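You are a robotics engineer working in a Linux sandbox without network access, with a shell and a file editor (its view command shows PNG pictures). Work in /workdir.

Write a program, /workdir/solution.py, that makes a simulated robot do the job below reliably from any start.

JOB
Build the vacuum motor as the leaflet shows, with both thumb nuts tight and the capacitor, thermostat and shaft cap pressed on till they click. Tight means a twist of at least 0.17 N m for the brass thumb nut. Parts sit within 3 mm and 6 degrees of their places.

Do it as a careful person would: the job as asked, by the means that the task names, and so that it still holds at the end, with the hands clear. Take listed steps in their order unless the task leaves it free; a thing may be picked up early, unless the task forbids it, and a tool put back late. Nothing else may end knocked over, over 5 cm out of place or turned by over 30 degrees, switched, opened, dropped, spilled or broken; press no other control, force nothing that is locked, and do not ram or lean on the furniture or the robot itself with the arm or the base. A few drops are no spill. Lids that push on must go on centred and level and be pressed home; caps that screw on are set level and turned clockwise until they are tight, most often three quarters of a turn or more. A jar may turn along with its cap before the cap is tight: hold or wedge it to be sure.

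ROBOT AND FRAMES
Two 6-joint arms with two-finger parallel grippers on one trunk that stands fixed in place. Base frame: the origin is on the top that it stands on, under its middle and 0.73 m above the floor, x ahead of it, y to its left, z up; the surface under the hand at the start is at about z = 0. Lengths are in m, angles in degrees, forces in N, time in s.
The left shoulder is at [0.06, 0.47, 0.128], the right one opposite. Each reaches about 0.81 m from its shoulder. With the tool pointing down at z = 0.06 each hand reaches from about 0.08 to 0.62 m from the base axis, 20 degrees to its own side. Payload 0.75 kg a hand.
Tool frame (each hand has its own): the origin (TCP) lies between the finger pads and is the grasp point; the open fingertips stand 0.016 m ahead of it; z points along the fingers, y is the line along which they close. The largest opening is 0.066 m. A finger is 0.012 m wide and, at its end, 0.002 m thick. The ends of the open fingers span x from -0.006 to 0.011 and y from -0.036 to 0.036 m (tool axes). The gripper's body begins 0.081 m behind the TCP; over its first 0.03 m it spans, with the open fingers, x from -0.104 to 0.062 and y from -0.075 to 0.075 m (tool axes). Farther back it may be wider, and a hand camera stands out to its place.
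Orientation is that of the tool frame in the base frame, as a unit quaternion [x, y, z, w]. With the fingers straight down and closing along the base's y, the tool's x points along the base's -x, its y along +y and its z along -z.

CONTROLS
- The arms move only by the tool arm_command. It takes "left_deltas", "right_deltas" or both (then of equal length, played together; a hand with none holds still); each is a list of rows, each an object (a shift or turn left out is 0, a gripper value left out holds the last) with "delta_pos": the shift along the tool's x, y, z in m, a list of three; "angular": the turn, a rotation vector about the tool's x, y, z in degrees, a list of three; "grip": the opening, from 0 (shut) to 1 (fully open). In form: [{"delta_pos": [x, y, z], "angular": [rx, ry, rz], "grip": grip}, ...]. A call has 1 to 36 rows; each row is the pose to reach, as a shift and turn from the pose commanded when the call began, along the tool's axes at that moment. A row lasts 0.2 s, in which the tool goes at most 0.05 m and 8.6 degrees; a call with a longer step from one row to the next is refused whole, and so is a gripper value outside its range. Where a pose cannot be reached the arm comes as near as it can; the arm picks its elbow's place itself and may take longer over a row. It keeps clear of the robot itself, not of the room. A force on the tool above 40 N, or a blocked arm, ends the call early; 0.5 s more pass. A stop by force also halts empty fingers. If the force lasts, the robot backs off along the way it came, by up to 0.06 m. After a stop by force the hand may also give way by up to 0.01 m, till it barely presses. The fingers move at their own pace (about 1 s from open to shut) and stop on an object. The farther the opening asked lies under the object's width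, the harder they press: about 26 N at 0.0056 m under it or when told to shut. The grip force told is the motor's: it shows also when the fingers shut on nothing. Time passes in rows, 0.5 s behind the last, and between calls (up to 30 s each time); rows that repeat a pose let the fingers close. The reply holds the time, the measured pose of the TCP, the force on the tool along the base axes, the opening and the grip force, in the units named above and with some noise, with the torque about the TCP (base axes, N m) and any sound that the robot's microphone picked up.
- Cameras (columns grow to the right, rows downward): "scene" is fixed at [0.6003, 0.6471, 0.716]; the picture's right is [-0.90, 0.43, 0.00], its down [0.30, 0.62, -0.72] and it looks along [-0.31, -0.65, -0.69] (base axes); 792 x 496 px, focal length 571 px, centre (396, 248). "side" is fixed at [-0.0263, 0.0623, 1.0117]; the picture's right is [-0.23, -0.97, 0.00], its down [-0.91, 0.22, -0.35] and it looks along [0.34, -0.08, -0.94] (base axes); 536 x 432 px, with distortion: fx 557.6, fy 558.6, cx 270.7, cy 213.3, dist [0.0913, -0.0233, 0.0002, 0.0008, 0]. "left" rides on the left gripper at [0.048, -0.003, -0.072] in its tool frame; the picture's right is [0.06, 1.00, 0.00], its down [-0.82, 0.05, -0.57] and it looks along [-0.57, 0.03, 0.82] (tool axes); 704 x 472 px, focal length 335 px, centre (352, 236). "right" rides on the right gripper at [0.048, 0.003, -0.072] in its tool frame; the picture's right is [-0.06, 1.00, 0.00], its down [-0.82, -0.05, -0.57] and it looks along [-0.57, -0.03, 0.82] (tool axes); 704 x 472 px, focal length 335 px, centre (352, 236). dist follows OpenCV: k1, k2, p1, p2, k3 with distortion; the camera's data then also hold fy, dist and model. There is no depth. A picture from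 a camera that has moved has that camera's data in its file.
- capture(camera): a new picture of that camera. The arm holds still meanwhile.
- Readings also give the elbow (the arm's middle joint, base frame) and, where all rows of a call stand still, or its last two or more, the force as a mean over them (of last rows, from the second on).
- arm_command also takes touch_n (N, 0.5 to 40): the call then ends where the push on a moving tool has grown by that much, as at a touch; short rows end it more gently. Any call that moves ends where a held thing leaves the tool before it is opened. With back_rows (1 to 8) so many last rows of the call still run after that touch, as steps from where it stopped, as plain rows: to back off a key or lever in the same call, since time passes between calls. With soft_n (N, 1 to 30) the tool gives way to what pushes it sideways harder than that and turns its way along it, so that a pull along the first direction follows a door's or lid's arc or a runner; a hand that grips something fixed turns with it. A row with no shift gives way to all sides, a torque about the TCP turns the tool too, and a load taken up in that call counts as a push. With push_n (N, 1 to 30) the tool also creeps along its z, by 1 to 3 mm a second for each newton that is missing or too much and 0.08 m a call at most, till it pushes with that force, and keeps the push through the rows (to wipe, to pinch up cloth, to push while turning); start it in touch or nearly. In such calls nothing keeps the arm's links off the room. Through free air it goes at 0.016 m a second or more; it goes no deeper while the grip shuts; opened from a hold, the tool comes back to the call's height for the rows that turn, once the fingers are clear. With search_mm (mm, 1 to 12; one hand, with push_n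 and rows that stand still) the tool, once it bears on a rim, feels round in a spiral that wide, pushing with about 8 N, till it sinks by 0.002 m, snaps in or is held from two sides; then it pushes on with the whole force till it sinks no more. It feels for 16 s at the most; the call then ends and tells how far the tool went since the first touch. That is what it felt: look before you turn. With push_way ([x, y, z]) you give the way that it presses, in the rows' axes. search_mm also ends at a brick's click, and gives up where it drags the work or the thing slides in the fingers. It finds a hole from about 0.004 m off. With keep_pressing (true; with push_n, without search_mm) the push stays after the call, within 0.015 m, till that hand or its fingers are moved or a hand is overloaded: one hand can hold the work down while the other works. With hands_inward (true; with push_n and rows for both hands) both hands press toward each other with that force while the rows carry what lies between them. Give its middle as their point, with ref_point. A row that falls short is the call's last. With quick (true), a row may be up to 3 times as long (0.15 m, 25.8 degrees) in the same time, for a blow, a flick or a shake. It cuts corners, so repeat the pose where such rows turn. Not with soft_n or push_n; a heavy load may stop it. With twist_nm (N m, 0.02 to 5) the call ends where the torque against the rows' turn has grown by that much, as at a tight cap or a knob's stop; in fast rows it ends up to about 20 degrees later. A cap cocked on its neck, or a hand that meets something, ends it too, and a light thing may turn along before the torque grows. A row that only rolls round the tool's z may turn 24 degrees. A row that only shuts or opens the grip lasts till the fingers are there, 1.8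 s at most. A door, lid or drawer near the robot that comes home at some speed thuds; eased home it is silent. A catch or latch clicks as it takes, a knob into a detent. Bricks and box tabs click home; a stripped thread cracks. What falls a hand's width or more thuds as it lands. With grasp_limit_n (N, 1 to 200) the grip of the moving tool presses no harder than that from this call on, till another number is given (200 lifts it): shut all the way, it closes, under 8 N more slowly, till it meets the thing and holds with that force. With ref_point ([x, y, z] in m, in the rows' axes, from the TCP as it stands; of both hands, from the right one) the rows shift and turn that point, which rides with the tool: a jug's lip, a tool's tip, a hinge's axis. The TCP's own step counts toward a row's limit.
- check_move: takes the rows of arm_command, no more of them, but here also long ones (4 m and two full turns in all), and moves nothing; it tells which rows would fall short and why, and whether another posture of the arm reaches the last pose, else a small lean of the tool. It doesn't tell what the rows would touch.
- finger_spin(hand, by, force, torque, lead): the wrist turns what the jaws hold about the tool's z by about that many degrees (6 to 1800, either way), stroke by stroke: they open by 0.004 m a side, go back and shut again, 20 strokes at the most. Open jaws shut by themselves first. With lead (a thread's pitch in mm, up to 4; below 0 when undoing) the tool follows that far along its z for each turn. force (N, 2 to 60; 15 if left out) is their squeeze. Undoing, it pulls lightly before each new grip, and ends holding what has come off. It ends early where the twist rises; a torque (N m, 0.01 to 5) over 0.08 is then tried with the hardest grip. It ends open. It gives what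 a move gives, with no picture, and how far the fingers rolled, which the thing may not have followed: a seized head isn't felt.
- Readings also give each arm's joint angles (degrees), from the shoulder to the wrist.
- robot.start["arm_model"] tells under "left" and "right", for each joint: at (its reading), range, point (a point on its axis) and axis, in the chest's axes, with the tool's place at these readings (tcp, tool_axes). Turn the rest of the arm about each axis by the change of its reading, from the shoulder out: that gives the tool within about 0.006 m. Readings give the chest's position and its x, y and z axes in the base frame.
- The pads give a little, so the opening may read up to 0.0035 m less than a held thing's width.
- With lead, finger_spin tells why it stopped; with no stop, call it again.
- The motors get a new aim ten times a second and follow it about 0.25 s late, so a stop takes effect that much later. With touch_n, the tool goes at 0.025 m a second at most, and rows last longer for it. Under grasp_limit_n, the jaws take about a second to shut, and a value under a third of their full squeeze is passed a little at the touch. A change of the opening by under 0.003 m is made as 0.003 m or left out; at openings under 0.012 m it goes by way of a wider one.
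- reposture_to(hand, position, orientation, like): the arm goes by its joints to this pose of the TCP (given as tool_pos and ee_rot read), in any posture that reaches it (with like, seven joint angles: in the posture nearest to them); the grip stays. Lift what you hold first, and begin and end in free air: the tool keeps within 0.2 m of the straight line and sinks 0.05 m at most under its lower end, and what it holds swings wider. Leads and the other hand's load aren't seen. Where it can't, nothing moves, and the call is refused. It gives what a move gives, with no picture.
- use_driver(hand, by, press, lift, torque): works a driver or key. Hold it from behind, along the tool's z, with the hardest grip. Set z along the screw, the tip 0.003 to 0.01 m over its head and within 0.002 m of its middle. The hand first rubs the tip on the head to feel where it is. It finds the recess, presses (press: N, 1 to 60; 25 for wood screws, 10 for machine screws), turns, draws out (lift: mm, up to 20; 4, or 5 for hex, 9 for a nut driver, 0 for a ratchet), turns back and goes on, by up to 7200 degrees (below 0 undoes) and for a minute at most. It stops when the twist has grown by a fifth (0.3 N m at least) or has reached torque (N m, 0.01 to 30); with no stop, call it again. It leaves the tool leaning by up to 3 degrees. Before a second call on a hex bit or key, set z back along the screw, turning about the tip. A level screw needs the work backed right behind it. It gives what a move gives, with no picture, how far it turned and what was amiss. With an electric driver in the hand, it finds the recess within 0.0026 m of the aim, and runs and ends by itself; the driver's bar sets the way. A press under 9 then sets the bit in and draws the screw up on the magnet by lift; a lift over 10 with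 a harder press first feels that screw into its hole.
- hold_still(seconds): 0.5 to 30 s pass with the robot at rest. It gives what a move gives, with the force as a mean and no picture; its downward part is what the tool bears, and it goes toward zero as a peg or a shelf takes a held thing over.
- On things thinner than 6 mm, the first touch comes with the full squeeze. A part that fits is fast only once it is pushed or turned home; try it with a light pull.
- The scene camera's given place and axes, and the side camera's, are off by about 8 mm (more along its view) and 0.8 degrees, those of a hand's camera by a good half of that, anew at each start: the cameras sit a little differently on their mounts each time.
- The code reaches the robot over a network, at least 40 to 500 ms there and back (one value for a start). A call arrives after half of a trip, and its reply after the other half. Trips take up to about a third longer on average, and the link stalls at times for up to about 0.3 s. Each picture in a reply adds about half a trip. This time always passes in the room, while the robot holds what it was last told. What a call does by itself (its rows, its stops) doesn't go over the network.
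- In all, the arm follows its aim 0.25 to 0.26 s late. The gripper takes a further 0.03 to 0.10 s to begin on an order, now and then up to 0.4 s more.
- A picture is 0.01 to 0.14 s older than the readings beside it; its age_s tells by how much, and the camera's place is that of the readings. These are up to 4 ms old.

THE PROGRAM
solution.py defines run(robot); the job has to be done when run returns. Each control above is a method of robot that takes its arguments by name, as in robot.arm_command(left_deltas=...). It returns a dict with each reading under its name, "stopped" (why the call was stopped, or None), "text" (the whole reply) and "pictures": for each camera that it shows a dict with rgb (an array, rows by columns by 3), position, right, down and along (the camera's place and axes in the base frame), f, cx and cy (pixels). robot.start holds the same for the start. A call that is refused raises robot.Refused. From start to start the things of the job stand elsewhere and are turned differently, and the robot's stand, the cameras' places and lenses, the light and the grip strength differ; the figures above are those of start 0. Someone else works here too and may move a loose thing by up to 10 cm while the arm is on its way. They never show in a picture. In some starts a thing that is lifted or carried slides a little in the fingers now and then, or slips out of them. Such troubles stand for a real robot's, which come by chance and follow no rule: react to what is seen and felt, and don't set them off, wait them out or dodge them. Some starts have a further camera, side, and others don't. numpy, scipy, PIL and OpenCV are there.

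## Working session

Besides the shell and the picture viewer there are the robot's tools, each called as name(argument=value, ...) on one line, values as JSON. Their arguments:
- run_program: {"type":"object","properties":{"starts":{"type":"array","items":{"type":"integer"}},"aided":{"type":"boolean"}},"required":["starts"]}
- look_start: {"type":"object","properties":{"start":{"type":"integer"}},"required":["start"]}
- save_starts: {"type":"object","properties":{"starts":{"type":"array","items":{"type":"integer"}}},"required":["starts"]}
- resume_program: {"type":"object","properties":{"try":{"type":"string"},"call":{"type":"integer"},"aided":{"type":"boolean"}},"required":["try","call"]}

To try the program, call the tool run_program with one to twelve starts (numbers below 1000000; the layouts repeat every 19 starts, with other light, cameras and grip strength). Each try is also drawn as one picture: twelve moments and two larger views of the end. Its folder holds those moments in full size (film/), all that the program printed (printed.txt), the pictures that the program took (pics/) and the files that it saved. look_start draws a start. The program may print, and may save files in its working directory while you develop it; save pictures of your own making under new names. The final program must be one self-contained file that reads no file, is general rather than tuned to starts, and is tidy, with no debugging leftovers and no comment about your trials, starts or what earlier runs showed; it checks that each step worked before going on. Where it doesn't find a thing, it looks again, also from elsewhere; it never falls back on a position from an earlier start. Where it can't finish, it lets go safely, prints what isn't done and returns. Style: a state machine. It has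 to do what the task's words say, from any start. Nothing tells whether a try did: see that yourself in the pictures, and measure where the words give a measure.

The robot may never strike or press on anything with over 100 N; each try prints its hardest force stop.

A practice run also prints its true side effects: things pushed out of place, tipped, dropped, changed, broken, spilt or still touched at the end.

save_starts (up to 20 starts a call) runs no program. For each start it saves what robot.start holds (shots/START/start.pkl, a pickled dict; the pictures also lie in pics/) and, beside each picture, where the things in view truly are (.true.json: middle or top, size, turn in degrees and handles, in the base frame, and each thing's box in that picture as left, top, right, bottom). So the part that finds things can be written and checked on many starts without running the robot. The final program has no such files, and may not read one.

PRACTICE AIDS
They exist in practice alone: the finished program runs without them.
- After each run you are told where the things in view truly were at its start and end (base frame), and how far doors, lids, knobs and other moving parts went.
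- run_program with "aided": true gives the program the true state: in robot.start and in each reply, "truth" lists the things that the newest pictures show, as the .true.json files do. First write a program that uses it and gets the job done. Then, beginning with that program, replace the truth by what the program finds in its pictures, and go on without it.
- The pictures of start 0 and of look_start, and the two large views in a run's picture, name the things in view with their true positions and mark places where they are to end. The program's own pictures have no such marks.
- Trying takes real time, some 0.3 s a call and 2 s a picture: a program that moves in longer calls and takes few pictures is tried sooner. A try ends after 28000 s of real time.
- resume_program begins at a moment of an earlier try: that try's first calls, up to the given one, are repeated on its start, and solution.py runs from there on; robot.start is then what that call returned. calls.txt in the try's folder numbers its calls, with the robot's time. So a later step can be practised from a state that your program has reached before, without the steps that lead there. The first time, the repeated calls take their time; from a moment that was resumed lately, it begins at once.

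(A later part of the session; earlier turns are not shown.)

```bash
cd /workdir && cat src/65_spot.py
```

```text
# ---------------------------------------------------------------- finding parts by their paint and outline

# Each paint is a mix of (share, means, spreads) over log red/green, log blue/green and log brightness.
PAINTS = {
    "mat": [(0.85, -0.30, -0.17, 4.39, 0.04, 0.035, 0.20), (0.15, -0.26, -0.16, 3.95, 0.05, 0.05, 0.35)],
    "wood": [(0.80, 0.22, -0.37, 4.74, 0.035, 0.05, 0.22), (0.20, 0.22, -0.36, 4.25, 0.04, 0.06, 0.40)],
    "steel": [(0.65, 0.05, -0.06, 4.89, 0.07, 0.04, 0.28), (0.20, -0.25, -0.17, 4.10, 0.12, 0.05, 0.21),
              (0.15, 0.21, -0.36, 4.38, 0.05, 0.08, 0.19)],
    "grey": [(0.90, 0.02, -0.06, 4.60, 0.035, 0.035, 0.25), (0.10, -0.13, -0.11, 4.11, 0.07, 0.04, 0.20)],
    "iron": [(0.71, 0.01, -0.02, 4.31, 0.04, 0.04, 0.23), (0.29, 0.00, -0.13, 3.90, 0.21, 0.07, 0.37)],
    "black": [(0.73, 0.02, -0.04, 3.98, 0.04, 0.04, 0.23), (0.27, -0.08, -0.14, 3.69, 0.11, 0.09, 0.32)],
    "hole": [(0.6, 0.02, -0.10, 3.60, 0.10, 0.10, 0.40), (0.4, 0.15, -0.35, 3.80, 0.20, 0.25, 0.40)],
    "white": [(0.81, 0.04, -0.12, 5.05, 0.03, 0.04, 0.26), (0.19, 0.04, -0.16, 4.52, 0.05, 0.04, 0.23)],
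    "copper": [(0.43, 0.54, -0.56, 4.37, 0.06, 0.08, 0.29), (0.39, 0.65, -0.74, 4.15, 0.05, 0.09, 0.29),
               (0.18, 0.30, -0.34, 4.21, 0.14, 0.11, 0.68)],
    "brown": [(0.89, 0.48, -0.29, 4.27, 0.05, 0.05, 0.20), (0.11, 0.42, -0.34, 3.94, 0.13, 0.10, 0.33)],
    "brass": [(0.46, 0.27, -0.96, 4.51, 0.03, 0.10, 0.17), (0.39, -0.06, -0.83, 3.69, 0.12, 0.30, 0.25),
              (0.15, 0.19, -0.65, 4.47, 0.06, 0.12, 0.22)],
    "yellow": [(0.85, 0.19, -1.10, 4.75, 0.03, 0.11, 0.18), (0.15, 0.20, -1.25, 4.35, 0.04, 0.18, 0.22)],
    "red": [(0.55, 0.88, -0.14, 4.42, 0.13, 0.05, 0.20), (0.2, 0.56, -0.10, 4.59, 0.14, 0.04, 0.18),
            (0.25, 1.00, -0.24, 3.80, 0.13, 0.08, 0.28)]}
PAINT_INDEX = {name: index for index, name in enumerate(PAINTS)}
MAT_RGB, WOOD_RGB = np.array([62, 87, 72]), np.array([141, 112, 74])


def hues(rgb):
    logs = np.log(rgb + 10)
    return np.stack([logs[..., 0] - logs[..., 1], logs[..., 2] - logs[..., 1], logs.mean(-1)], -1)


def odds_table():
    """How much likelier each paint is than bare bench, in fortieths of a log.

    There is a row for each of 64 levels of red, green and blue: over the table, over the mat's edge and over the mat.
    The last row stands for a pixel that tells nothing.
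    """
    colours = hues(np.indices((64, 64, 64), np.float32).reshape(3, -1).T * 4 + 2)
    likely = [np.log(0.25 + sum(mix[0] * np.exp(-0.5 * (((colours - mix[1:4]) / mix[4:]) ** 2).sum(1)) / (15.7 * np.prod(mix[4:]))
                                for mix in mixes), dtype=np.float32) for mixes in PAINTS.values()]
    bare = np.maximum([likely[1], np.maximum(*likely[:2]), likely[0]], functools.reduce(np.maximum, likely) - 3.7)
    return np.stack([np.append(np.round(40 * np.clip(paint - bare, -3, 3)), 0).astype(np.int8) for paint in likely], 1)


ODDS = odds_table()


def on_level(picture, pixels, height):
    """Where the rays through pixels meet a level plane."""
    camera = picture.camera
    rays = picture.rays(pixels) @ camera[:3, :3].T
    return camera[:3, 3] + rays * (height - camera[2, 3]) / np.minimum(rays[..., 2:], -0.01)


def bench_view(picture):
    """The colours evened out by those of mat and table, each pixel's place on the bench, and the mat's pixels."""
    rgb = cv2.GaussianBlur(picture.rgb.astype(np.float32), (0, 0), 0.8)
    places = np.array([on_level(picture, row, MAT_TOP)[:, :2].astype(np.float32)
                       for row in np.indices(rgb.shape[:2], np.int16)[::-1].transpose(1, 2, 0)])
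    red, blue, _ = np.moveaxis(hues(rgb), -1, 0)
    bench = (picture.free > 0) & (abs(places[..., 0] - 0.29) < 0.29) & (abs(places[..., 1]) < 0.6)
    green = bench & (red < -0.17) & (blue < 0.1)
    wooden = bench & (abs(red - 0.22) < 0.12) & (abs(blue + 0.38) < 0.17)
    gain = np.median(np.vstack([MAT_RGB / (rgb[green] + 0.1), WOOD_RGB / (rgb[wooden] + 0.1), np.ones(3)]), 0)
    return np.clip(rgb * gain, 0, 255), places, green


def find_mat(pictures):
    """The mat's near right and far left corners."""
    points = []
    for picture in pictures:
        _, places, green = bench_view(picture)
        green = cv2.morphologyEx(green.astype(np.uint8), cv2.MORPH_OPEN, np.ones((7, 7), np.uint8)) > 0
        near = ((places - picture.camera[:2, 3]) ** 2).sum(2) + (picture.camera[2, 3] - MAT_TOP) ** 2 < 0.38 ** 2
        points.append(places[green & near][::3])
    return np.percentile(np.vstack(points), (0.05, 99.95), axis=0) + [[-0.001], [0.001]]


def with_odds(picture, scene):
    """A copy of the picture that has for each pixel its row in the table of odds."""
    rgb, places, _ = bench_view(picture)
    x, y = places[..., 0], places[..., 1]
    ground = np.digitize(np.min([x - scene.mat[0, 0], y - scene.mat[0, 1], scene.mat[1, 0] - x, scene.mat[1, 1] - y], 0), (-0.009, 0.009))
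    view = copy.copy(picture)
    view.free = picture.free * (x < scene.mat[1, 0] + 0.015) * (x > -0.05) * (abs(y) < 0.6)
    view.rows = np.where(view.free, ground * 64 ** 3 + (rgb.astype(np.uint8) >> 2) @ np.array([4096, 64, 1], np.int32), -1).astype(np.int32)
    return view


def odds_of(view, paint, every=1):
    return ODDS[view.rows[::every, ::every], PAINT_INDEX[paint]].astype(np.float32) / 40


def blank_out(view, clouds, frame=np.eye(4)):
    """Takes no more notice of what the outlines of clouds of points cover."""
    covered, to_camera = np.zeros_like(view.free), inverse(view.camera) @ frame
    for cloud in clouds:
        seen = apply(to_camera, cloud)
        seen = seen[seen[:, 2] > 0.03]
        if len(seen) > 2:
            cv2.fillConvexPoly(covered, cv2.convexHull(np.round(view.project(seen)).astype(np.int32)), 1)
    covered = cv2.dilate(covered, np.ones((7, 7), np.uint8)) > 0
    view.rows[covered], view.free[covered] = -1, 0


def painted_samples(view, shape, frame):
    """Face samples in sight of the camera, their paints, and the square millimetres that each stands for."""
    way = unit(apply(inverse(frame), view.camera[:3, 3]) - shape.centre)
    return samples_towards(shape, tuple(np.round(5 * way)), tuple(np.round(2 * frame[2, :3])))


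@functools.lru_cache(maxsize=2000)
def samples_towards(shape, way, up):
    every, way = max(1, len(shape.faces) // 330), unit(np.array(way))
    index = shape.shuffle[::every]
    index = index[shape.normals[index] @ way > 0.1]
    index = index[~shape.hides(shape.faces[index], shape.centre + 0.25 * way)]
    facing = shape.normals[index] @ way
    mirrors_bench = (shape.paints[index] == "steel") & ((2 * facing[:, None] * shape.normals[index] - way) @ up < 0)
    paints = np.array([PAINT_INDEX[paint] for paint in shape.paints[index]])
    return shape.faces[index], paints, facing * np.where(mirrors_bench, 0.05, 1) * every * (1.3 * shape.step / MM) ** 2


def paint_scores(view, samples, frames):
    """For each pose in the camera's frame, the mean odds of the samples' paints."""
    points, paints, areas = samples
    pixels = view.project(points @ frames[:, :3, :3].transpose(0, 2, 1) + frames[:, None, :3, 3])
    columns, rows = np.moveaxis(np.round(pixels).astype(int), -1, 0)
    height, width = view.free.shape
    inside = (columns >= 0) & (columns < width) & (rows >= 0) & (rows < height)
    return (ODDS[view.rows[rows.clip(0, height - 1), columns.clip(0, width - 1)], paints] * inside) @ areas / (40 * areas.sum())


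class Sighting(Thing):
    """A part as one picture shows it: quality tells how well colours and edges agree, lead how much better than in any other pose."""

    def __init__(self, kind, view, found, slant):
        seen = found.frame @ shift(*-kind.shape.centre)
        super().__init__(kind, view.camera @ seen, slant)
        samples = painted_samples(view, kind.shape, self.frame)
        self.view, self.shown, self.lead = view, found.shown, 0.0
        self.size = math.sqrt(samples[2].sum()) * (0.9 if slant else 1)
        self.quality = paint_scores(view, samples, seen[None])[0] / 3 / max(found.shown, 0.6) + 2.5 * (found.score - 0.45)
        self.merit = self.size * self.quality * self.shown


def resting_poses(scene, kind, view, pixel):
    """Groups of like poses in which a part may lie at a pixel: level, or propped on the mat's edge if that is near."""
    shape, place, camera = kind.shape, on_level(view, pixel, 0.018), view.camera[:3, 3]
    gaps = np.r_[place[:2] - scene.mat[0], scene.mat[1] - place[:2]]
    hinge = np.cross(Z, (-X, -Y, X, Y)[np.argmin(gaps)])
    props = [(0, floor) for floor in {MAT_TOP * (gaps.min() > margin) for margin in (-0.005, 0.008)}]
    if abs(gaps.min()) < min(shape.radius, 0.045) + 0.003:
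        props += [(slant, 0) for slant in (16, 32, 48)]
    for rotations in kind.postures(9 if shape.radius > 0.04 else 18):
        size = np.ptp(shape.cloud @ rotations[0].T, axis=0)
        for slant, floor in props:
            if slant and size[2] > 1.1 * size[:2].min():
                continue
            group = []
            for rotation in about(hinge, slant) @ rotations:
                height = floor - ((shape.cloud - shape.centre) @ rotation[2]).min()
                centre = camera + (place - camera) * (height - camera[2]) / (place[2] - camera[2])
                group.append(pose(rotation, centre - rotation @ shape.centre))
            yield group, slant


def slid(view, shape, frame, reach):
    """The level shift of a pose, up to reach, that suits the colours best, and how well."""
    line, to_camera = np.linspace(-reach, reach, 7), inverse(view.camera)
    trials = np.tile(frame, (49, 1, 1))
    trials[:, :2, 3] += np.stack(np.meshgrid(line, line), -1).reshape(-1, 2)
    scores = paint_scores(view, painted_samples(view, shape, frame), to_camera @ trials)
    return scores.max(), trials[scores.argmax()]


def sight(view, scene, kind, pixel, thorough):
    """The likely ways to explain what lies round a pixel as a part of that kind; if thorough, at every heading."""
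    rough = []
    for group, slant in resting_poses(scene, kind, view, pixel):
        trials = sorted((slid(view, kind.shape, frame, 0.25 * kind.shape.radius + 0.003) for frame in group), key=lambda trial: -trial[0])
        others = [trial for trial in trials if np.linalg.norm(gap(trial[1], trials[0][1])[3:]) > 0.7]
        rough += [(*trial, slant) for trial in (trials if thorough and not slant else trials[:1] + others[:not slant])]
    least = max(0.5, 0.6 * max(trial[0] for trial in rough))
    return [refine(view, kind, frame, slant) for score, frame, slant in rough if score > least]


def refine(view, kind, frame, slant):
    """Brings a rough pose onto the colours, then onto the edges."""
    shape, to_camera, chance = kind.shape, inverse(view.camera), np.random.default_rng(0)
    middle, centred = frame @ shift(*shape.centre), shift(*-shape.centre)
    samples, tilt = painted_samples(view, shape, frame), 8 if slant else 0.7
    leeway = np.r_[np.array([1, 1, 0]) * (0.05 * shape.radius + MM), np.radians([tilt / 2, tilt / 2, 4])]
    for scale in (1, 0.6, 0.3):
        steps = np.vstack([np.zeros(6), chance.normal(size=(40, 6)) * leeway * scale])
        trials = np.tile(middle, (len(steps), 1, 1))
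        trials[:, :3, :3] = Rotation.from_rotvec(steps[:, 3:]).as_matrix() @ middle[:3, :3]
        trials[:, :3, 3] += steps[:, :3]
        middle = trials[paint_scores(view, samples, to_camera @ trials @ centred).argmax()]
    prior = certainty((2.5, 2.5, 3 if slant else 1.5), (tilt, tilt, 5), to_camera[:3, :3])
    return Sighting(kind, view, fit(view, [(shape, centred)], to_camera @ middle, prior), slant)


def sharpened(sighting, view):
    """A sighting from close by, with its distance taken from its size in the picture."""
    shape = sighting.kind.shape
    to_camera, tilt = inverse(view.camera), 8 if sighting.slant else 1
    prior = certainty(3, (tilt, tilt, 5), to_camera[:3, :3])
    found = fit(view, [(shape, shift(*-shape.centre))], to_camera @ sighting.frame @ shift(*shape.centre), prior, slide=9, tries=9)
    return Sighting(sighting.kind, view, found, sighting.slant)


def print_on_top(picture, scene, capacitor):
    """How much more print the capacitor shows near its top than near its foot."""
    frame = inverse(picture.camera) @ sharpened(capacitor, with_odds(picture, scene)).frame
    side = -np.sign(frame[:3, 1] @ frame[:3, 3])
    if abs(frame[:3, 1] @ unit(frame[:3, 3])) < 0.25:
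        return 0.0
    marks = []
    for middle in (17.5, 6.5):
        patch = np.array([[(x, side * 6.25, middle + z) for x in np.linspace(-6, 6, 25)] for z in np.linspace(-3, 3, 13)]) * MM
        pixels = picture.project(apply(frame, patch))
        if not picture.in_view(pixels).all():
            return 0.0
        tone = picture.sample(picture.tone, pixels)[..., 0]
        marks.append((np.percentile(tone, 90, axis=1) - tone.mean(1)).mean())
    return marks[0] - marks[1]


def seeds(view, kind):
    """Pixels round which a kind's key paints are thick."""
    size = min(kind.shape.radius, 0.035) * view.focal / view.camera[2, 3] / 2
    thick = cv2.GaussianBlur(np.max([odds_of(view, paint, 2) for paint in kind.keys], 0, initial=0), (0, 0), 0.6 * size)
    peaks = (thick >= cv2.dilate(thick, np.ones((int(size) | 1,) * 2, np.uint8))) & (thick > 0.28)
    return 2.0 * np.argwhere(peaks)[:, ::-1]


def overlap(a, b):
    """Whether two things claim the same room."""
    small, large = sorted((a, b), key=lambda thing: thing.kind.shape.radius)
    away = (apply(large.frame, large.kind.shape.cloud) - small.centre) * [1, 1, 0.5]
    return np.linalg.norm(away, axis=1).min() < 0.009 or np.linalg.norm((large.centre - small.centre)[:2]) < 0.018


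def alike(a, b):
    """Whether two things are the same to the eye, the capacitor's print aside."""
    frames = [a.frame] + [a.frame @ a.kind.over] * (a.kind.shape is CAPACITOR)
    return (a.kind is b.kind and np.linalg.norm(a.centre - b.centre) < 0.009 + 0.1 * a.kind.shape.radius
            and min(a.kind.difference(frame, b.frame) for frame in frames) < 22)


def share_in_view(picture, thing):
    seen = apply(inverse(picture.camera) @ thing.frame, thing.kind.shape.cloud[::5])
    return picture.in_view(picture.project(seen)).mean() * (0.05 < seen[0, 2] < 0.4)


def resighted(thing, view):
    return refine(view, thing.kind, slid(view, thing.kind.shape, thing.frame, 0.007)[1], thing.slant)


def confirmed(sighting, scene, views, look):
    """The best of the sightings that all views give of the same pose, with the quality of them all."""
    sightings = [sighting] + [look(sighting, view) for view in views if view is not sighting.view and share_in_view(view, sighting) > 0.8]
    weights = [each.shown * (0.3 / np.linalg.norm(each.centre - each.view.camera[:3, 3])) ** 2 for each in sightings]
    best = copy.copy(max(sightings, key=lambda each: each.quality * each.shown))
    best.quality = np.dot(weights, [each.quality for each in sightings]) / (sum(weights) + 0.3)
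    best.quality -= 60 * max(scene.sunk(apply(best.frame, best.kind.shape.cloud)) - 0.003, 0)
    best.merit = best.quality * math.sqrt(best.size)
    return best


def spot(pictures, scene, stock, known=None):
    """The loose parts that pictures show, at most as many as are in stock; or only what lies where a known thing lay."""
    views, kept = [with_odds(picture, scene) for picture in pictures], []
    for view in views:
        blank_out(view, scene.fixtures)
        for shape, place in scene.built:
            blank_out(view, shape.pieces, scene.housing @ place)
    for large in (True, False):
        sightings, distinct = [], []
        for view in views:
            for kind in [kind for kind in stock if stock[kind] and (kind.shape.radius > 0.03) == large]:
                if known:
                    sightings += [resighted(known, view), sharpened(known, view)]
                for pixel in seeds(view, kind):
                    place = on_level(view, pixel, 0.02)
                    close = not known or np.linalg.norm((place - known.centre)[:2]) < 0.02 + kind.shape.radius
                    if close and np.linalg.norm(place - view.camera[:3, 3]) < 0.42:
                        sightings += sight(view, scene, kind, pixel, bool(known) and not large and view in views[-2:])
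        for sighting in sorted(sightings, key=lambda each: -each.merit):
            rivals = [other for other in distinct if np.linalg.norm(other.centre - sighting.centre) < 0.02]
            if sighting.quality > 0.25 and sighting.shown > 0.55 and len(rivals) < 8 and not any(alike(sighting, other) for other in rivals):
                distinct.append(sighting)
        ranked = sorted((confirmed(each, scene, views, sharpened if known else resighted) for each in distinct), key=lambda each: -each.merit)
        for sighting in ranked:
            spare = stock[sighting.kind] > sum(other.kind is sighting.kind for other in kept)
            if spare and sighting.quality > 0.25 and not any(overlap(sighting, other) for other in kept):
                rivals = [other.quality for other in ranked if overlap(sighting, other) and not alike(sighting, other)]
                sighting.lead = sighting.quality - max(rivals, default=0)
                kept.append(sighting)
                for view in views:
                    blank_out(view, sighting.kind.shape.pieces, sighting.frame)
    return kept


def find_deck(pictures, scene):
    """Roughly where the middle of the housing's grey deck is."""
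    grid = np.mgrid[0.05:0.55:0.004, -0.4:0.4:0.004, MAT_TOP + DECK * MM:1][..., 0].transpose(1, 2, 0)
    total, count = 0, 0.5
    for picture in pictures:
        view = with_odds(picture, scene)
        pixels = view.project(apply(inverse(view.camera), grid))
        total, count = total + view.sample(odds_of(view, "grey"), pixels), count + view.in_view(pixels)
    grey = cv2.GaussianBlur(total / count, (0, 0), 9)
    return grid[np.unravel_index(grey.argmax(), grey.shape)]


def sight_housing(picture, scene, deck):
    """The housing's pose: its round body gives the place, its two black sockets the heading."""
    view, to_camera = with_odds(picture, scene), inverse(picture.camera)
    frame = slid(view, DRUM, shift(deck[0], deck[1], MAT_TOP), 0.045)[1]
    frame = slid(view, DRUM, frame, 0.012)[1]
    prior = certainty((8, 8, 10), (3, 3, 0.1), to_camera[:3, :3])
    frame = picture.camera @ fit(picture, [(DRUM, np.eye(4))], to_camera @ frame, prior, slide=15, tries=15).frame
    turned = [slid(view, SOCKETS, frame @ pose(about(Z, yaw)), 0.003) for yaw in range(0, 360, 3)]
    return max(turned, key=lambda trial: trial[0])[1]
```

```bash
cd /workdir && cat src/70_plan.py src/75_steps.py src/80_track.py
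```

```text
# ---------------------------------------------------------------- choosing arm, grasp and resting places

class Grasp:
    """A way to hold a part: frame is the tool's pose in the part's frame, bite how far the tips pass the pinch."""

    def __init__(self, grip, lean, bite, narrowest):
        y, z, closing, width = grip
        axes = swing(Y, closing) @ tool_axes(lean, 0)
        self.frame = pose(axes, np.array([0, y, z]) * MM - axes @ (TIP - bite * MM * Z))
        self.width, self.lean = width * MM, lean
        self.cost = (5 - bite) / 6 + 3 * (width > 2 * narrowest)


@functools.lru_cache(maxsize=None)
def grasps_of(kind):
    leans = [lean for lean in range(-180, 180, 5) if lean % 10 == 0 or abs(lean) in (5, 45, 135)]
    narrowest = min(width for *_, width in kind.grips)
    grasps = [Grasp(grip, lean, bite, narrowest) for grip in kind.grips for lean in leans for bite in (5, 3, 1)]
    return [grasp for grasp in grasps if hand_distances(kind.shape.cloud, grasp.frame, grasp.width + 0.003).min() > 0]


def round_about(obstacles, place):
    """The obstacles that matter to a hand at a place; the farther ones are thinned out."""
    away = np.linalg.norm(obstacles[:, :2] - place[:2], axis=1)
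    close = (away < 0.07) & (obstacles[:, 2] > place[2] - 0.025)
    return np.vstack([obstacles[close], thinned(obstacles[~close & (away < 0.26)], 0.008)])


class Site:
    """A place at which a part is taken or left, in any of some like poses: the hand must be free there and up to rise above it.

    A choice is the index of an arm and a grasp. Its cost is a hopeful guess until it has been settled.
    screens are (shape, pose) bodies that had better not hide the part from the hand's camera.
    Where the part is to be turned, the wrist needs room to roll and the arm should not be at full stretch.
    """

    def __init__(self, scene, kind, frames, obstacles, rise=0.045, slack=0.014, least=0.002, leans=(-58, 58), turning=False, screens=()):
        self.scene, self.kind, self.frames, self.obstacles = scene, kind, frames, obstacles
        self.rise, self.slack, self.least, self.screens = rise, slack, least, screens
        self.choices, self.stances = list(itertools.product(scene.arms, grasps_of(kind))), {}
        tools = frames @ np.array([grasp.frame for grasp in grasps_of(kind)])[:, None]
        self.strains = np.vstack([self.strains_of(arm, tools, leans, turning) for arm in scene.arms])
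        self.costs = self.strains.min(1) + 0.4

    def opening(self, grasp):
        return min(grasp.width + self.slack, OPENING)

    def strains_of(self, arm, tools, leans, turning):
        """For each grasp and each of the part's like poses, how awkward it is for the arm; infinite if out of reach."""
        lean, askew = np.degrees(np.arctan2(-tools[..., 2, 0], -tools[..., 2, 2])), abs(tools[..., 2, 1])
        usable = (lean > leans[0] - 2) & (lean < leans[1] + 2) & (askew < 0.55)
        joints = arm.joints_for(np.array([tools[usable], shift(z=self.rise) @ tools[usable]]), 1)
        spare, (twist, _, rolled) = arm.spare(joints).min(0), abs(joints[0, :, 3:].T)
        strains = 2 * askew + abs(lean - leans[1] / 5) / (10 + 1.2 * leans[1]) + np.where(usable, 0, np.inf)
        strains[usable] += np.where(spare > 2, 4 / np.maximum(spare, 1) + twist / 120 + rolled / 500, np.inf)
        if turning:
            stretch = np.linalg.norm((self.frames[0, :3, 3] - arm.shoulder)[:2])
            strains[usable] += np.where(rolled < 110, 150 * max(stretch - 0.52, 0), np.inf)
        return strains.astype(np.float32)

    def settle(self, choice):
        """Finds the best of the part's like poses for a choice, and its true cost; returns whether that was news."""
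        if choice in self.stances:
            return False
        (arm, grasp), strains = self.choices[choice], self.strains[choice]
        self.costs[choice], self.stances[choice] = np.inf, None
        for twin in np.argsort(strains):
            if strains[twin] + 0.4 < self.costs[choice]:
                tool = self.frames[twin] @ grasp.frame
                cost, over = strains[twin] + self.crowding(arm, tool, grasp), shift(z=self.rise) @ tool
                if cost < self.costs[choice]:
                    cost += 2 * (self.scene.way_out(arm, over, self.opening(grasp), self.obstacles) is None)
                if cost < self.costs[choice]:
                    self.costs[choice], self.stances[choice] = cost, self.frames[twin]
        return True

    def crowding(self, arm, tool, grasp):
        fingers = body = 1.0
        for height in np.linspace(0, self.rise, 2 + int(self.rise / 0.04)):
            fingers, body = np.minimum((fingers, body), self.scene.clearance(arm, shift(z=height) @ tool, self.opening(grasp), self.obstacles))
            if fingers < self.least - 0.0015 or body < 0.003:
                return math.inf
        to_camera = inverse(shift(z=self.rise - 0.01) @ tool @ arm.mount)
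        part = apply(inverse(grasp.frame @ arm.mount), self.kind.shape.cloud[::40])
        covered = hidden(part, [(shape, to_camera @ frame) for shape, frame in self.screens]).mean()
        return 0.002 / (fingers - self.least + 0.002) + 0.003 / body + (0.006 / body) ** 3 + 1.5 * covered


class Move:
    """One arm takes a part at one site and leaves it at another."""

    def __init__(self, source, choice, target):
        self.source, self.choice, self.target = source, choice, target
        self.arm, self.grasp = source.choices[choice]
        self.start, self.end = source.stances.get(choice), target.stances.get(choice)
        self.cost = self.grasp.cost + source.costs[choice] + target.costs[choice]


def hopeful_chain(source, stops, goal, dislikes):
    """The cheapest moves from the source to the goal, by the costs as they are known so far."""
    sites = [goal] + stops
    costs, onward = np.array([site.costs for site in sites]), np.r_[0, np.full(len(stops), np.inf)]
    for _ in range(4):
        in_hand = dislikes + (costs + onward[:, None]).min(0)
        onward[1:] = (costs[1:] + in_hand).min(1)
    chain, site = [], source
    while site is not goal and (site.costs + in_hand).min() < np.inf:
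        choice = (site.costs + in_hand).argmin()
        chain.append(Move(site, choice, sites[(costs[:, choice] + onward).argmin()]))
        site = chain[-1].target
    return chain


def best_chain(source, stops, goal, toll):
    """Settles the costs along the hopeful chain until it holds. Each move costs a toll, and more if its like has failed."""
    failures = [sum(used is arm and abs(failed.lean - grasp.lean) < 12 for used, failed in source.scene.failed) for arm, grasp in source.choices]
    dislikes = np.float32([toll + grasp.cost for _, grasp in source.choices]) + np.float32(failures)
    while True:
        chain = hopeful_chain(source, stops, goal, dislikes)
        ends = [(site, move.choice) for move in chain for site in (move.source, move.target)]
        if not any(site.settle(choice) for site, choice in ends[-1:] + ends):
            return chain


def free_spots(scene, thing, obstacles, count=5):
    """Places on the bench with the most room for the part and for the hand, not near each other."""
    grid = np.mgrid[0.10:0.46:0.012, -0.36:0.36:0.012].reshape(2, -1).T
    room, elbowroom = (cKDTree(points[:, :2]).query(grid)[0] for points in (obstacles, obstacles[obstacles[:, 2] > 0.1]))
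    edge = abs(np.minimum(grid - scene.mat[0], scene.mat[1] - grid).min(1))
    reach = np.min([np.linalg.norm(grid - arm.shoulder[:2], axis=1) for arm in scene.arms], 0)
    size = min(thing.kind.shape.radius, 0.05)
    worth = np.minimum(room - size, 0.055) - 0.06 * abs(grid[:, 1]) + 0.2 * np.minimum(reach - 0.3, 0) + np.minimum(elbowroom - 0.1, 0) / 2
    worth += 0.3 * np.minimum(grid[:, 0] - 0.15, 0)
    worth[(edge < size + 0.012) | (room < size + 0.012)] = -np.inf
    spots = []
    while len(spots) < count and worth.max() > -np.inf:
        spots.append(grid[worth.argmax()])
        worth[np.linalg.norm(grid - spots[-1], axis=1) < 0.09] = -np.inf
    return spots


def rests(scene, kind, spot, obstacles):
    """The sites at which a part can be put down at a spot, upright or on its side."""
    shape, obstacles = kind.shape, round_about(obstacles, np.r_[spot, 0])
    plan = cKDTree(obstacles[:, :2])
    for rotation in itertools.chain(*kind.postures(30)):
        cloud = (shape.cloud - shape.centre) @ rotation.T
        cloud += [*spot, scene.ground(spot) - cloud[:, 2].min()]
        level = np.ptp(scene.ground(cloud[cloud[:, 2] < cloud[:, 2].min() + 0.014], 0.006)) == 0
        if rotation[2, 2] > -0.01 and level and plan.query(cloud[::4, :2])[0].min() > 0.01:
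            yield Site(scene, kind, pose(rotation, cloud[0] - rotation @ shape.cloud[0]) @ kind.twins(), obstacles)


def next_move(scene, thing, goal, toll):
    """The move that takes a part to its goal or, if no grasp suits both ends, to a better resting place."""
    obstacles = scene.obstacles([thing])
    sunk = 0 if thing.slant else scene.ground(thing.centre) - apply(thing.frame, thing.kind.shape.cloud)[:, 2].min()
    frames = shift(z=np.clip(sunk, -0.004, 0.012)) @ thing.frame @ thing.kind.twins()
    source = Site(scene, thing.kind, frames, round_about(obstacles, thing.frame[:3, 3]))
    chain = best_chain(source, [], goal, toll)
    if not chain or chain[0].cost > goal.costs.min() + 3 + toll:
        stops = [site for spot in free_spots(scene, thing, obstacles) for site in rests(scene, thing.kind, spot, obstacles)]
        chain = best_chain(source, stops, goal, toll)
    return chain[0] if chain else None


# ---------------------------------------------------------------- the leaflet

HOVER = 0.018
THREAD_START = 0.006
ELBOWROOM = 0.006
FREE_TURNING, MOST_TURNING = 1600, 4000
# Twists as the wrist reads them, some 0.04 N m over what the nut gets. Each further tug at a snug nut asks for less.
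SNUG_TWIST, TIGHT_TWISTS = 0.12, (0.31, 0.27, 0.24, 0.22, 0.21)


class Step:
    """A part goes to a place on the housing.

    On its way down something has to enter at each gate: a height above the place, and the members that it meets there.
    """

    def __init__(self, name, place, gates, yaw=0, ending="rest", leans=(-50, 50), drop=0):
        self.kind, self.ending, self.leans = KINDS[name], ending, leans
        self.place = pose(about(Z, yaw), np.array(place) * MM)
        self.gates, self.drop = [(height * MM, mates) for height, mates in gates], drop * MM

    def site(self, scene, thing):
        frames = scene.housing @ shift(z=self.drop) @ self.place @ self.kind.twins()
        return Site(scene, self.kind, frames[frames[:, 2, 2] > 0], round_about(scene.obstacles([thing]), frames[0, :3, 3]),
                    self.gates[0][0] + HOVER, 0.007, 0.0005, self.leans, self.ending == "screw", scene.bodies())


STEPS = [
    Step("thermostat", (27, -41.8, DECK), [(5.5, [])], ending="click", leans=(-30, 30)),
    Step("capacitor", (-26, -40.9, DECK), [(5.7, [])], ending="click", leans=(-30, 30)),
    Step("bearing", (0, 0, DECK), [(4.6, [])], drop=2),
    *[Step("steel spacer", (s * STUD, 0, DECK), [(114, [rod])]) for s, rod in zip(SIDES, RODS)],
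    Step("field coil", (0, 0, 69), [(82, RODS)]),
    Step("armature", (0, 0, 32), [(73, [COIL]), (24, [])], leans=(-56, 56)),
    Step("brush plate", (0, 0, 98.2), [(77, [ARMATURE]), (60, RODS), (22.5, [])]),
    *[Step("brush", (0, s * PIN, 120.4), [(11.5, [PLATE])], yaw=90 - 90 * s) for s in SIDES],
    *[Step("nylon spacer", (s * STUD, 0, 120.4), [(37.6, [rod])]) for s, rod in zip(SIDES, RODS)],
    Step("end bracket", (0, 0, 139.4), [(52.6, [ARMATURE]), (18.6, RODS)]),
    *[Step("thumb nut", (s * STUD, 0, 145.2), [(12.8, [rod])], ending="screw", leans=(0, 10)) for s, rod in zip(SIDES, RODS)],
    Step("bearing", (0, 0, 145.2), [(46.8, [ARMATURE]), (4.7, [BRACKET])], drop=2),
    Step("fan", (0, 0, 158), [(34, [ARMATURE])]),
    Step("shaft cap", (0, 0, 182), [(10, [ARMATURE])], ending="click", leans=(-30, 30))]


# ---------------------------------------------------------------- following a held part

def sight_noise(frame, vagueness):
    """How far a good fit may be off: little across the line of sight, more along it, most for vague, slender things."""
    shifts = np.array([0.6, 0.6, 6 * vagueness]) * np.linalg.norm(frame[:3, 3])
    return variance(shifts, 0.3 * vagueness, swing(Z, frame[:3, 3]))


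class Carry:
    """A part in the fingers, and where its goal lies as the arm that holds it reckons.

    The unknowns are four poses: the part's in the hand, that of the goal on a perfect motor,
    that of the other hand's camera, and the play of the member that the part meets at the goal.
    """

    def __init__(self, scene, move):
        self.scene, self.arm, self.kind, self.grasp = scene, move.arm, move.source.kind, move.grasp
        self.held, self.spot, self.eye, self.play = inverse(move.grasp.frame), scene.housing, np.eye(4), np.eye(4)
        self.place, self.members, self.mates = np.eye(4), [], []
        self.doubt = np.zeros((24, 24))
        self.loosen(2.0, 4.0)

    @property
    def part(self):
        return self.arm.tool @ self.held

    @property
    def goal(self):
        return self.spot @ self.play

    @property
    def offset(self):
        """The part's pose as seen from its goal."""
        return inverse(self.goal) @ self.part

    @property
    def holds(self):
        return self.arm.width > 0.4 * self.grasp.width

    def loosen(self, slide, swivel):
        """Allows for the part having slid and swivelled between the pads."""
        pinch = TIP - 0.004 * Z - self.held[:3, 3]
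        self.doubt[:6, :6] += variance(np.array([1, 0.15, 1]) * slide, np.array([0.3, 1, 0.3]) * swivel, pivot=pinch)

    def drift(self, millimetres):
        """Allows for the housing having been pushed, and for the arm not having moved quite as it read."""
        self.doubt[6:12, 6:12] += variance(millimetres, 0.3 * millimetres)

    def aim_at(self, place, mates):
        """Takes a place on the housing as the goal."""
        self.spot, self.place, self.play, self.mates = self.spot @ inverse(self.place) @ place, place, np.eye(4), mates
        self.members = [(shape, inverse(place) @ seat) for shape, seat in self.scene.built]
        self.doubt[6:], self.doubt[:, 6:] = 0, 0
        self.doubt[6:12, 6:12] = variance(3, 1)
        if ARMATURE in mates:
            self.doubt[18:, 18:] = variance(0.4, (0.8, 0.8, 0.01), pivot=(0.05 - place[2, 3]) * Z)
        elif mates:
            self.doubt[18:, 18:] = variance(0.5, (0.2, 0.2, 0.7), pivot=inverse(place)[:3, 3] * [1, 1, 0])

    def measure(self, picture, body, least=0.4, share=0.15, **options):
        """Fits the "part", the "motor" or the "mate" in a picture and learns from that; returns the score, or 0 for a poor fit."""
        tool, own = self.arm.tool, picture.arm is self.arm

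        def predict(change, body=body):
            held, spot, eye, play = (nudge(*pair) for pair in zip((self.held, self.spot, self.eye, self.play), change.reshape(4, 6)))
            return inverse(tool @ self.arm.mount if own else eye) @ {"part": tool @ held, "motor": spot, "mate": spot @ play}[body]

        pieces = [("part", self.kind.shape, np.eye(4))] + [
            ("mate" if shape in self.mates else "motor", shape, seat) for shape, seat in self.members]
        frames = {name: predict(np.zeros(24), name) for name in ("part", "motor", "mate")}
        members = [(shape, seat) for name, shape, seat in pieces if name == body]
        screens = [(shape, frames[name] @ seat) for name, shape, seat in pieces if name != body]
        screens += [] if own else hand_at(frames["part"] @ inverse(self.held), self.grasp.width)
        vagueness = {"motor": 1, "mate": 8, "part": 1 if own else max(1, 0.05 / self.kind.shape.radius)}[body]
        noise = functools.partial(sight_noise, vagueness=vagueness)
        found, change, doubt = fit_and_learn(picture, members, predict, self.doubt, noise, screens=screens, **options)
        if found.score < least or found.shown < share:
            return 0
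        self.held, self.spot, self.eye, self.play = (
            nudge(*pair) for pair in zip((self.held, self.spot, self.eye, self.play), change.reshape(4, 6)))
        self.doubt = doubt
        return found.score

    def guess(self):
        """A copy in which to try another account of a picture."""
        other = copy.copy(self)
        other.doubt = self.doubt.copy()
        return other

    def check(self, picture):
        """Finds the part in its own hand's picture, whether it has stayed put in the fingers or slid down."""
        if not self.holds:
            raise Trouble("the part is not in the fingers")
        to_camera = inverse(self.arm.tool @ self.arm.mount)
        motor = [(shape, to_camera @ self.spot @ seat) for shape, seat in self.members]
        if hidden(apply(to_camera @ self.part, self.kind.shape.cloud[::9]), motor).mean() > 0.5:
            return self.loosen(0.7, 1.5)
        before = self.guess()
        self.loosen(0.3, 1)
        best = self.measure(picture, "part", least=0.33, tries=9)
        for drop in (0, 0.005, 0.01):
            if drop == 0 or best < SURE_FIT:
                slid = before.guess()
                slid.loosen(3, 6)
                slid.held = shift(*-drop * self.arm.tool[2, :3]) @ slid.held
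                score = slid.measure(picture, "part", slide=30, tries=24)
                if score > best + 0.05:
                    best, self.__dict__ = score, vars(slid)
        if not best:
            raise Trouble("the part is not in the fingers")

    def observe(self, picture, spread, slide=0, **options):
        """The scores of the motor and, in the other hand's picture, the part. spread is how unsure that camera's place is."""
        own = picture.arm is self.arm
        if not own:
            self.eye = self.spot @ inverse(self.scene.housing @ self.place) @ picture.camera
            self.doubt[12:18], self.doubt[:, 12:18] = 0, 0
            self.doubt[12:18, 12:18] = variance(spread, spread / 4)
        motor = self.measure(picture, "motor", slide=slide, **options)
        if motor and self.mates:
            self.measure(picture, "mate", tries=9)
        return [motor] if own else [motor, motor and self.measure(picture, "part", slide=slide / 2, **options)]

    def watch(self, picture):
        """Learns from a picture of either hand, seeking farther if things are not where expected; returns whether it showed the motor."""
        before, own = self.guess(), picture.arm is self.arm
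        scores = self.observe(picture, 4, tries=9)
        for yaw in (0, -7, 7, -14) if own else (0,):
            if min(scores) < (0.5 if yaw else SURE_FIT):
                lost = before.guess()
                if own:
                    lost.spot = lost.spot @ pose(about(Z, yaw))
                    lost.drift(7)
                else:
                    lost.loosen(1, 1)
                    lost.doubt[:12, :12] *= 12
                others = lost.observe(picture, 8, slide=45, least=0.48, tries=27)
                if sum(others) > sum(scores) + 0.06:
                    scores, self.__dict__ = others, vars(lost)
        return scores[0] > 0

    def glimpse(self, picture):
        """Learns from a picture that shows little more of the motor than the tip of the member at the gate."""
        self.drift(1)
        self.measure(picture, "mate", least=0.48, share=0.05, slide=30, tries=9)

    def tool_for(self, frame, grasp=None):
        """The tool pose that brings the part to a pose; a round part leaves the hand turned as it is, or as a grasp has it."""
        if not self.kind.period:
            part = self.part if grasp is None else frame @ grasp @ self.held
            frame = pose(swing(part[:3, 2], frame[:3, 2]) @ part[:3, :3], frame[:3, 3])
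        return frame @ inverse(self.held)

    def tool_at(self, height, aside=(0, 0)):
        """The tool pose that holds the part upright at a height above the goal."""
        return self.tool_for(self.spot @ pose(about(Z, heading(self.play[:3, 0])), self.play[:3, 3] + [*aside, height]))

    def coaxial(self):
        """The tool pose with the fingertips at the goal and the wrist's axis upright, or as nearly so as the arm reaches."""
        wrist = self.arm.wrist_at(self.arm.tool)
        axes = swing(wrist[:3, 2], -self.spot[:3, 2]) @ wrist[:3, :3]
        return self.arm.within_reach(pose(axes, self.goal[:3, 3] - axes[:, 2] * TIP[2]) @ inverse(wrist) @ self.arm.tool)

    def room(self, tools, opening):
        """How far the hand stays from the motor at each of some poses."""
        motor = np.vstack([apply(self.spot @ seat, shape.cloud) for shape, seat in self.members])
        return np.array([hand_distances(motor, tool, opening).min() for tool in tools])

    def sweep(self, opening):
        """The ends of the nearest range of angles through which the wrist can roll well clear of the motor."""
        joints, rolls = self.arm.joints, np.arange(-162, 163, 3)
        room = self.room([self.arm.tool_at(np.r_[joints[:5], roll]) for roll in rolls], opening)
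        free = room > np.clip(0.6 * room.max(), 0.002, 0.0045)
        ranges = [rolls[run] for run, in ndimage.find_objects(ndimage.label(free)[0])]
        return min(ranges, key=lambda each: abs(each - joints[5]).min(), default=joints[5:])[[0, -1]]

    def take_nut(self, roll):
        """Lets go of a nut and grips it again with the wrist rolled to an angle."""
        self.arm.regrip(roll, self.grasp.width + ELBOWROOM)
        if self.arm.width < self.grasp.width - 0.0035:
            raise Trouble("the nut is not between the fingers")

    def sink(self, height, aside, slack):
        """Lowers the part to a height above the goal, with a little more push if it lags; returns whether it got there."""
        self.arm.glide(self.tool_at(height, aside), pace=0.004, free=False)
        if 0 < self.offset[2, 3] - height - slack < 0.0025:
            self.arm.shove(0.003)
        return self.offset[2, 3] < height + slack

    @property
    def bottomed(self):
        """Whether the part is through its gate and the fingers, resting on the motor, can take it no deeper."""
        return self.offset[2, 3] < -0.0012 and self.room([self.arm.tool], self.grasp.width)[0] < 0.001

    def way_up(self, step):
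        """How far the part has to rise to be free of the motor."""
        return max(step.gates[0][0] + HOVER + step.place[2, 3] - self.place[2, 3] - self.offset[2, 3], 0) if self.members else 0


def lookout(scene, arm, target, blockers, obstacles, unlike=()):
    """Tool poses from which the arm's camera has a free view of some points, the best first.

    blockers are (shape, pose) bodies that may hide them; unlike are lines of sight that are known already.
    The higher the points are, the more room the picture leaves for what is under them.
    """
    middle, options = target.mean(0), []
    dip = 12 + 120 * middle[2]
    for distance, slant, aside in itertools.product((0.17, 0.2, 0.24, 0.29), (34, 48, 62), range(-120, 121, 20)):
        towards = heading(middle - arm.shoulder) + aside
        tool = viewpoint(arm, middle, distance, tool_axes(slant - dip, towards), about(Y, -dip)[:, 2])
        joints = arm.joints_for(tool)
        if arm.spare(joints) > 2 and min(scene.clearance(arm, tool, OPENING, obstacles)) > 0.02:
            to_camera, line = inverse(tool @ arm.mount), about(Z, towards)[:, 0]
            covered = hidden(apply(to_camera, target), [(shape, to_camera @ frame) for shape, frame in blockers]).mean()
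            likeness = max([(unit(line[:2]) @ unit(known[:2])) ** 2 for known in unlike], default=0)
            options.append((2 * covered + likeness + 5 * distance + abs(aside) / 150 + abs(slant - 53) / 60 + max(abs(joints[0]) - 90, 0) / 30, tool))
    return [tool for _, tool in sorted(options, key=lambda option: option[0])]
```

```bash
cd /workdir && sed -n 1,250p src/90_job.py
```

```text
# ---------------------------------------------------------------- the job

SURVEY = [(0.24, 0.42, 0.22, -10), (0.37, 0.40, 0.22, -5), (0.37, 0.22, 0.235, 3), (0.33, 0.07, 0.235, 7),
          (0.22, 0.05, 0.235, 0), (0.12, 0.07, 0.23, 0), (0.11, 0.24, 0.22, -5), (0.24, 0.24, 0.225, -10)]
FRINGE = [(0.10, 0.11, 0.24, -28), (0.10, 0.24, 0.24, -28)]
HOUSING_VIEWS = [(0.28, 12, 0, 0), (0.25, 22, 0, 85), (0.25, 28, 50, 0), (0.34, 42, 0, 0), (0.25, 28, -50, 0),
                 (0.25, 22, 0, -85), (0.23, 32, 0, -150)]
ATTEMPTS, MOST_PECKS = 10, 18


class Job:
    """The state machine: each state is a method that returns the next one. Trouble in any state leads to recover."""

    def __init__(self, robot):
        self.robot = robot
        self.arms = [Arm(robot, name) for name in ("left", "right")]
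        self.scene = Scene(self.arms)
        self.todo, self.doubts, self.troubles, self.twists = list(STEPS), [], [], []
        self.thing = self.goal = self.move = self.carry = self.seat = self.sweep = None
        self.gates, self.pictures = [], []
        self.released = self.snug = self.tight = False
        self.tours = self.moves = self.pecks = self.turned = self.tugs = 0

    def run(self, state):
        while state:
            try:
                state = state()
            except (Trouble, self.robot.Refused) as trouble:
                self.troubles.append(str(trouble))
                state = self.recover if len(self.troubles) < ATTEMPTS + 3 else self.report

    @property
    def step(self):
        return self.todo[0]

    # ------------------------------------------------------------ going and looking

    def go(self, arm, tool, opening=OPENING):
        """Takes a hand, with what it holds, through free air to a pose; returns False if there is no way."""
        carry = self.carry if self.carry and self.carry.arm is arm else None
        legs = self.scene.route(arm, tool, arm.width if carry else opening, carry and (carry.kind.shape, carry.held))
        for leg in legs or ():
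            if leg is legs[-1] and not carry and abs(arm.width - opening) > 0.003:
                arm.grip(opening)
            if leg:
                arm.follow(leg, 0.03 if carry else 0.04)
        return legs is not None

    def park(self, arm):
        home = pose(tool_axes(0, 0), (0.25, arm.side * 0.42, 0.25))
        if np.linalg.norm(gap(arm.tool, home)[:3]) > 0.03 and not self.go(arm, home):
            arm.glide(arm.within_reach(shift(z=0.03) @ arm.tool), pace=0.015)
            if not self.go(arm, home):
                raise Trouble("there is no way to the arm's resting place")

    def view(self, arm, tools):
        """A picture from the first of the poses that the hand can get to, or None."""
        obstacles = self.scene.obstacles()
        for tool in tools:
            if arm.reaches(tool) and min(self.scene.clearance(arm, tool, OPENING, obstacles)) > 0.02 and self.go(arm, tool):
                return arm.look()
        return None

    def tour(self, arm):
        """Pictures of the arm's half of the bench; no two tours take them from the same places."""
        aside = 0.03 * about(Z, 137.5 * self.tours)[:, 0] * (self.tours > 0)
        turned = 20 * math.sin(2 * self.tours)
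        pictures = [self.view(arm, [pose(tool_axes(lean, turned), aside + (x, arm.side * y, z + up)) for up in (0, 0.025, 0.05)])
                    for x, y, z, lean in SURVEY + FRINGE * (self.tours > 0)]
        return [picture for picture in pictures if picture]

    def take_stock(self, pictures):
        """Finds the loose parts in pictures; returns whether all are there."""
        stock = {kind: sum(step.kind is kind for step in self.todo) if kind.grips else 1 for kind in KINDS.values()}
        self.scene.things = [Thing(seen.kind, seen.frame, seen.slant) for seen in spot(pictures, self.scene, stock)]
        return sum(bool(thing.kind.grips) for thing in self.scene.things) == len(self.todo)

    def side_view(self, arm, thing, others):
        """Keeps a picture of a thing from a new side; returns whether there was a way to take it."""
        scene, known = self.scene, [thing.centre - picture.camera[:3, 3] for picture in self.pictures + others]
        cloud = apply(thing.frame, thing.kind.shape.cloud[::9])
        picture = self.view(arm, lookout(scene, arm, cloud, scene.bodies(), scene.obstacles(), known)[:6])
        self.pictures += [picture] if picture else []
        return picture is not None

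    def update(self, found):
        self.scene.things.remove(self.thing)
        self.thing = Thing(found.kind, found.frame, found.slant, found.mark)
        self.scene.things.append(self.thing)

    def examine(self, last):
        """The part as the close pictures show it; its exact place is taken from the last that has all of it in view."""
        scene, thing, pictures = self.scene, self.thing, self.pictures + last
        seen = spot(pictures, scene, {thing.kind: 1}, thing)
        clearest = seen and max((last or pictures)[::-1], key=lambda picture: min(share_in_view(picture, seen[0]), 0.9))
        found = seen and sharpened(seen[0], with_odds(clearest, scene))
        if not found or found.quality < 0.3:
            raise Trouble("the part is not where it was")
        found.lead = seen[0].lead
        if thing.kind.shape is CAPACITOR:
            found.mark = thing.mark * (thing.frame[:3, 2] @ found.frame[:3, 2]) + sum(print_on_top(each, scene, found) for each in pictures)
            if found.mark < 0:
                found.frame, found.mark = found.frame @ thing.kind.over, -found.mark
        return found

    def watch(self):
        """Looks at the held part and its goal with both hands; returns by how much that moved the one from the other."""
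        scene, carry, before = self.scene, self.carry, self.carry.offset
        carry.drift(0.3)
        own, other = carry.arm.look(), scene.other(carry.arm).look()
        if scene.pushed(other, hand_at(inverse(other.camera) @ carry.arm.tool, carry.arm.width)):
            carry.spot = scene.housing @ carry.place
            carry.drift(3)
        carry.check(own)
        shown = carry.watch(own), carry.watch(other)
        if not any(shown):
            raise Trouble("the motor is not where it was")
        if not shown[0] and carry.mates:
            carry.glimpse(own)
        return np.linalg.norm((carry.offset - before)[:2, 3])

    def let_go(self, opening, rise):
        arm, self.carry = self.carry.arm, None
        arm.relax()
        arm.grip(opening)
        arm.glide(arm.within_reach(shift(z=rise) @ arm.tool), pace=0.015)

    def lay(self, site, frame):
        """Leaves the held part on the bench."""
        carry, arm = self.carry, self.carry.arm
        if not self.go(arm, shift(z=0.035) @ carry.tool_for(frame, carry.grasp.frame)):
            raise Trouble("there is no way to the part's resting place")
        with contextlib.suppress(Trouble):
            carry.check(arm.look())
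        tool = carry.tool_for(frame)
        tool = shift(z=max(-0.002 - self.scene.headroom(apply(tool, np.vstack(hand_corners(arm.width)))), 0)) @ tool
        with contextlib.suppress(Trouble):
            arm.glide(shift(z=0.008) @ tool, pace=0.01)
            arm.glide(shift(z=-0.004) @ tool, pace=0.004, free=False)
        self.thing, self.pictures = Thing(carry.kind, carry.part, mark=self.thing.mark), []
        self.scene.things.append(self.thing)
        self.let_go(site.opening(carry.grasp), site.rise)

    # ------------------------------------------------------------ states: finding

    def survey(self):
        """Looks over the bench with both hands, and learns the arms' errors from views of the housing."""
        scene, overview, close_ups = self.scene, [], []
        for arm in self.arms[::-1]:
            arm.jump(pose(tool_axes(10, -arm.side * 30), (0.28, arm.side * 0.3, 0.27)))
            self.park(arm)
        for arm in self.arms:
            pictures = self.tour(arm)
            arm.find_fingers(pictures)
            overview += pictures
            deck = find_deck(overview, scene) if scene.housing is None else apply(scene.housing, DECK * MM * Z)
            for distance, lean, aside, roll in HOUSING_VIEWS:
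                axes = tool_axes(lean, heading(deck - arm.shoulder) + arm.side * aside, arm.side * roll)
                picture = self.view(arm, [viewpoint(arm, deck, distance, axes)])
                if picture:
                    close_ups.append(picture)
                    if scene.housing is None:
                        scene.put_housing(sight_housing(picture, scene, deck))
            self.park(arm)
        self.tours += 1
        if scene.calibrate([copy.copy(picture) for picture in close_ups]) < 6:
            self.scene = Scene(self.arms)
            raise Trouble("the housing was not found")
        scene.mat = find_mat(overview)
        return self.choose if self.take_stock(overview) else self.search

    def search(self):
        """Looks over the bench anew, a second time from other places if a part is missing."""
        pictures = []
        for _ in range(2):
            for arm in self.arms:
                pictures += self.tour(arm)
                self.park(arm)
            self.tours += 1
            self.scene.find_motor(pictures)
            if self.take_stock(pictures):
                break
        kind = self.step.kind
        if self.released and sum(thing.kind is kind for thing in self.scene.things) < sum(step.kind is kind for step in self.todo):
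            if self.step.ending == "screw" and not self.tight:
                return self.revisit
            self.doubts.append(f"the {kind.name} was fitted, but not seen in its place afterwards")
            return self.tick_off
        self.released = False
        return self.choose

    # ------------------------------------------------------------ states: fetching

    def choose(self):
        """Picks the part for the next step."""
        goal = apply(self.scene.housing @ self.step.place, np.zeros(3))
        things = [thing for thing in self.scene.things if thing.kind is self.step.kind]
        if not things:
            raise Trouble("the part was not found")
        self.thing = min(things, key=lambda thing: np.linalg.norm(thing.centre - goal))
        self.pictures, self.moves, self.turned, self.tugs, self.snug, self.tight = [], 0, 0, 0, False, False
        return self.plan

    def plan(self):
        """Plans the part's next move: to the motor, or to a place where it can be taken with a better grasp."""
        self.goal, self.moves = self.step.site(self.scene, self.thing), self.moves + 1
        self.move = next_move(self.scene, self.thing, self.goal, 0.4 * self.moves)
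        if self.move is None and self.pictures or self.moves > 10:
            raise Trouble("no grasp was found")
        return self.approach if self.move else self.study

    def study(self):
        """Looks from two sides at a part that seems to lie so that it cannot be taken."""
        arm = min(self.arms, key=lambda arm: np.linalg.norm(self.thing.centre - arm.shoulder))
        self.park(self.scene.other(arm))
        if not any([self.side_view(arm, self.thing, []) for _ in range(2)]):
            raise Trouble("there is no way to the part")
        self.update(self.examine([]))
        return self.plan

    def approach(self):
        """Looks at the part from near by and from over it, and from the sides while its pose is in doubt."""
        scene, move, thing, arm = self.scene, self.move, self.thing, self.move.arm
        self.park(scene.other(arm))
        over = shift(z=move.source.rise) @ move.start @ move.grasp.frame
        near = self.view(arm, [viewpoint(arm, thing.centre, away + thing.kind.shape.radius, over[:3, :3]) for away in (0.15, 0.2)])
        if not self.go(arm, over):
            raise Trouble("there is no way to the part")
        last = [picture for picture in (near, arm.look()) if picture]
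        found = self.examine(last)
        while len(self.pictures) < 3 and (found.lead < 0.15 or not (self.pictures or alike(found, thing)) or not found.marked):
            if not self.side_view(arm, found, last):
                break
            found = self.examine(last)
        self.update(found)
        start = thing.kind.nearest_twin(found.frame, move.start)
        if np.linalg.norm(found.centre - thing.centre) > 0.008 or np.linalg.norm(gap(start, move.start)[3:]) > 0.12:
            return self.plan
        if np.linalg.norm(gap(arm.tool, over)[:3]) > 0.02 and not self.go(arm, over):
            raise Trouble("there is no way to the part")
        move.start = start
        return self.grasp

    def grasp(self):
        """Takes the part, lifts it and looks how it sits in the fingers."""
        move, arm = self.move, self.move.arm
        tool = move.start @ move.grasp.frame
        up = unit(Z - tool[2, 1] * tool[:3, 1])
```

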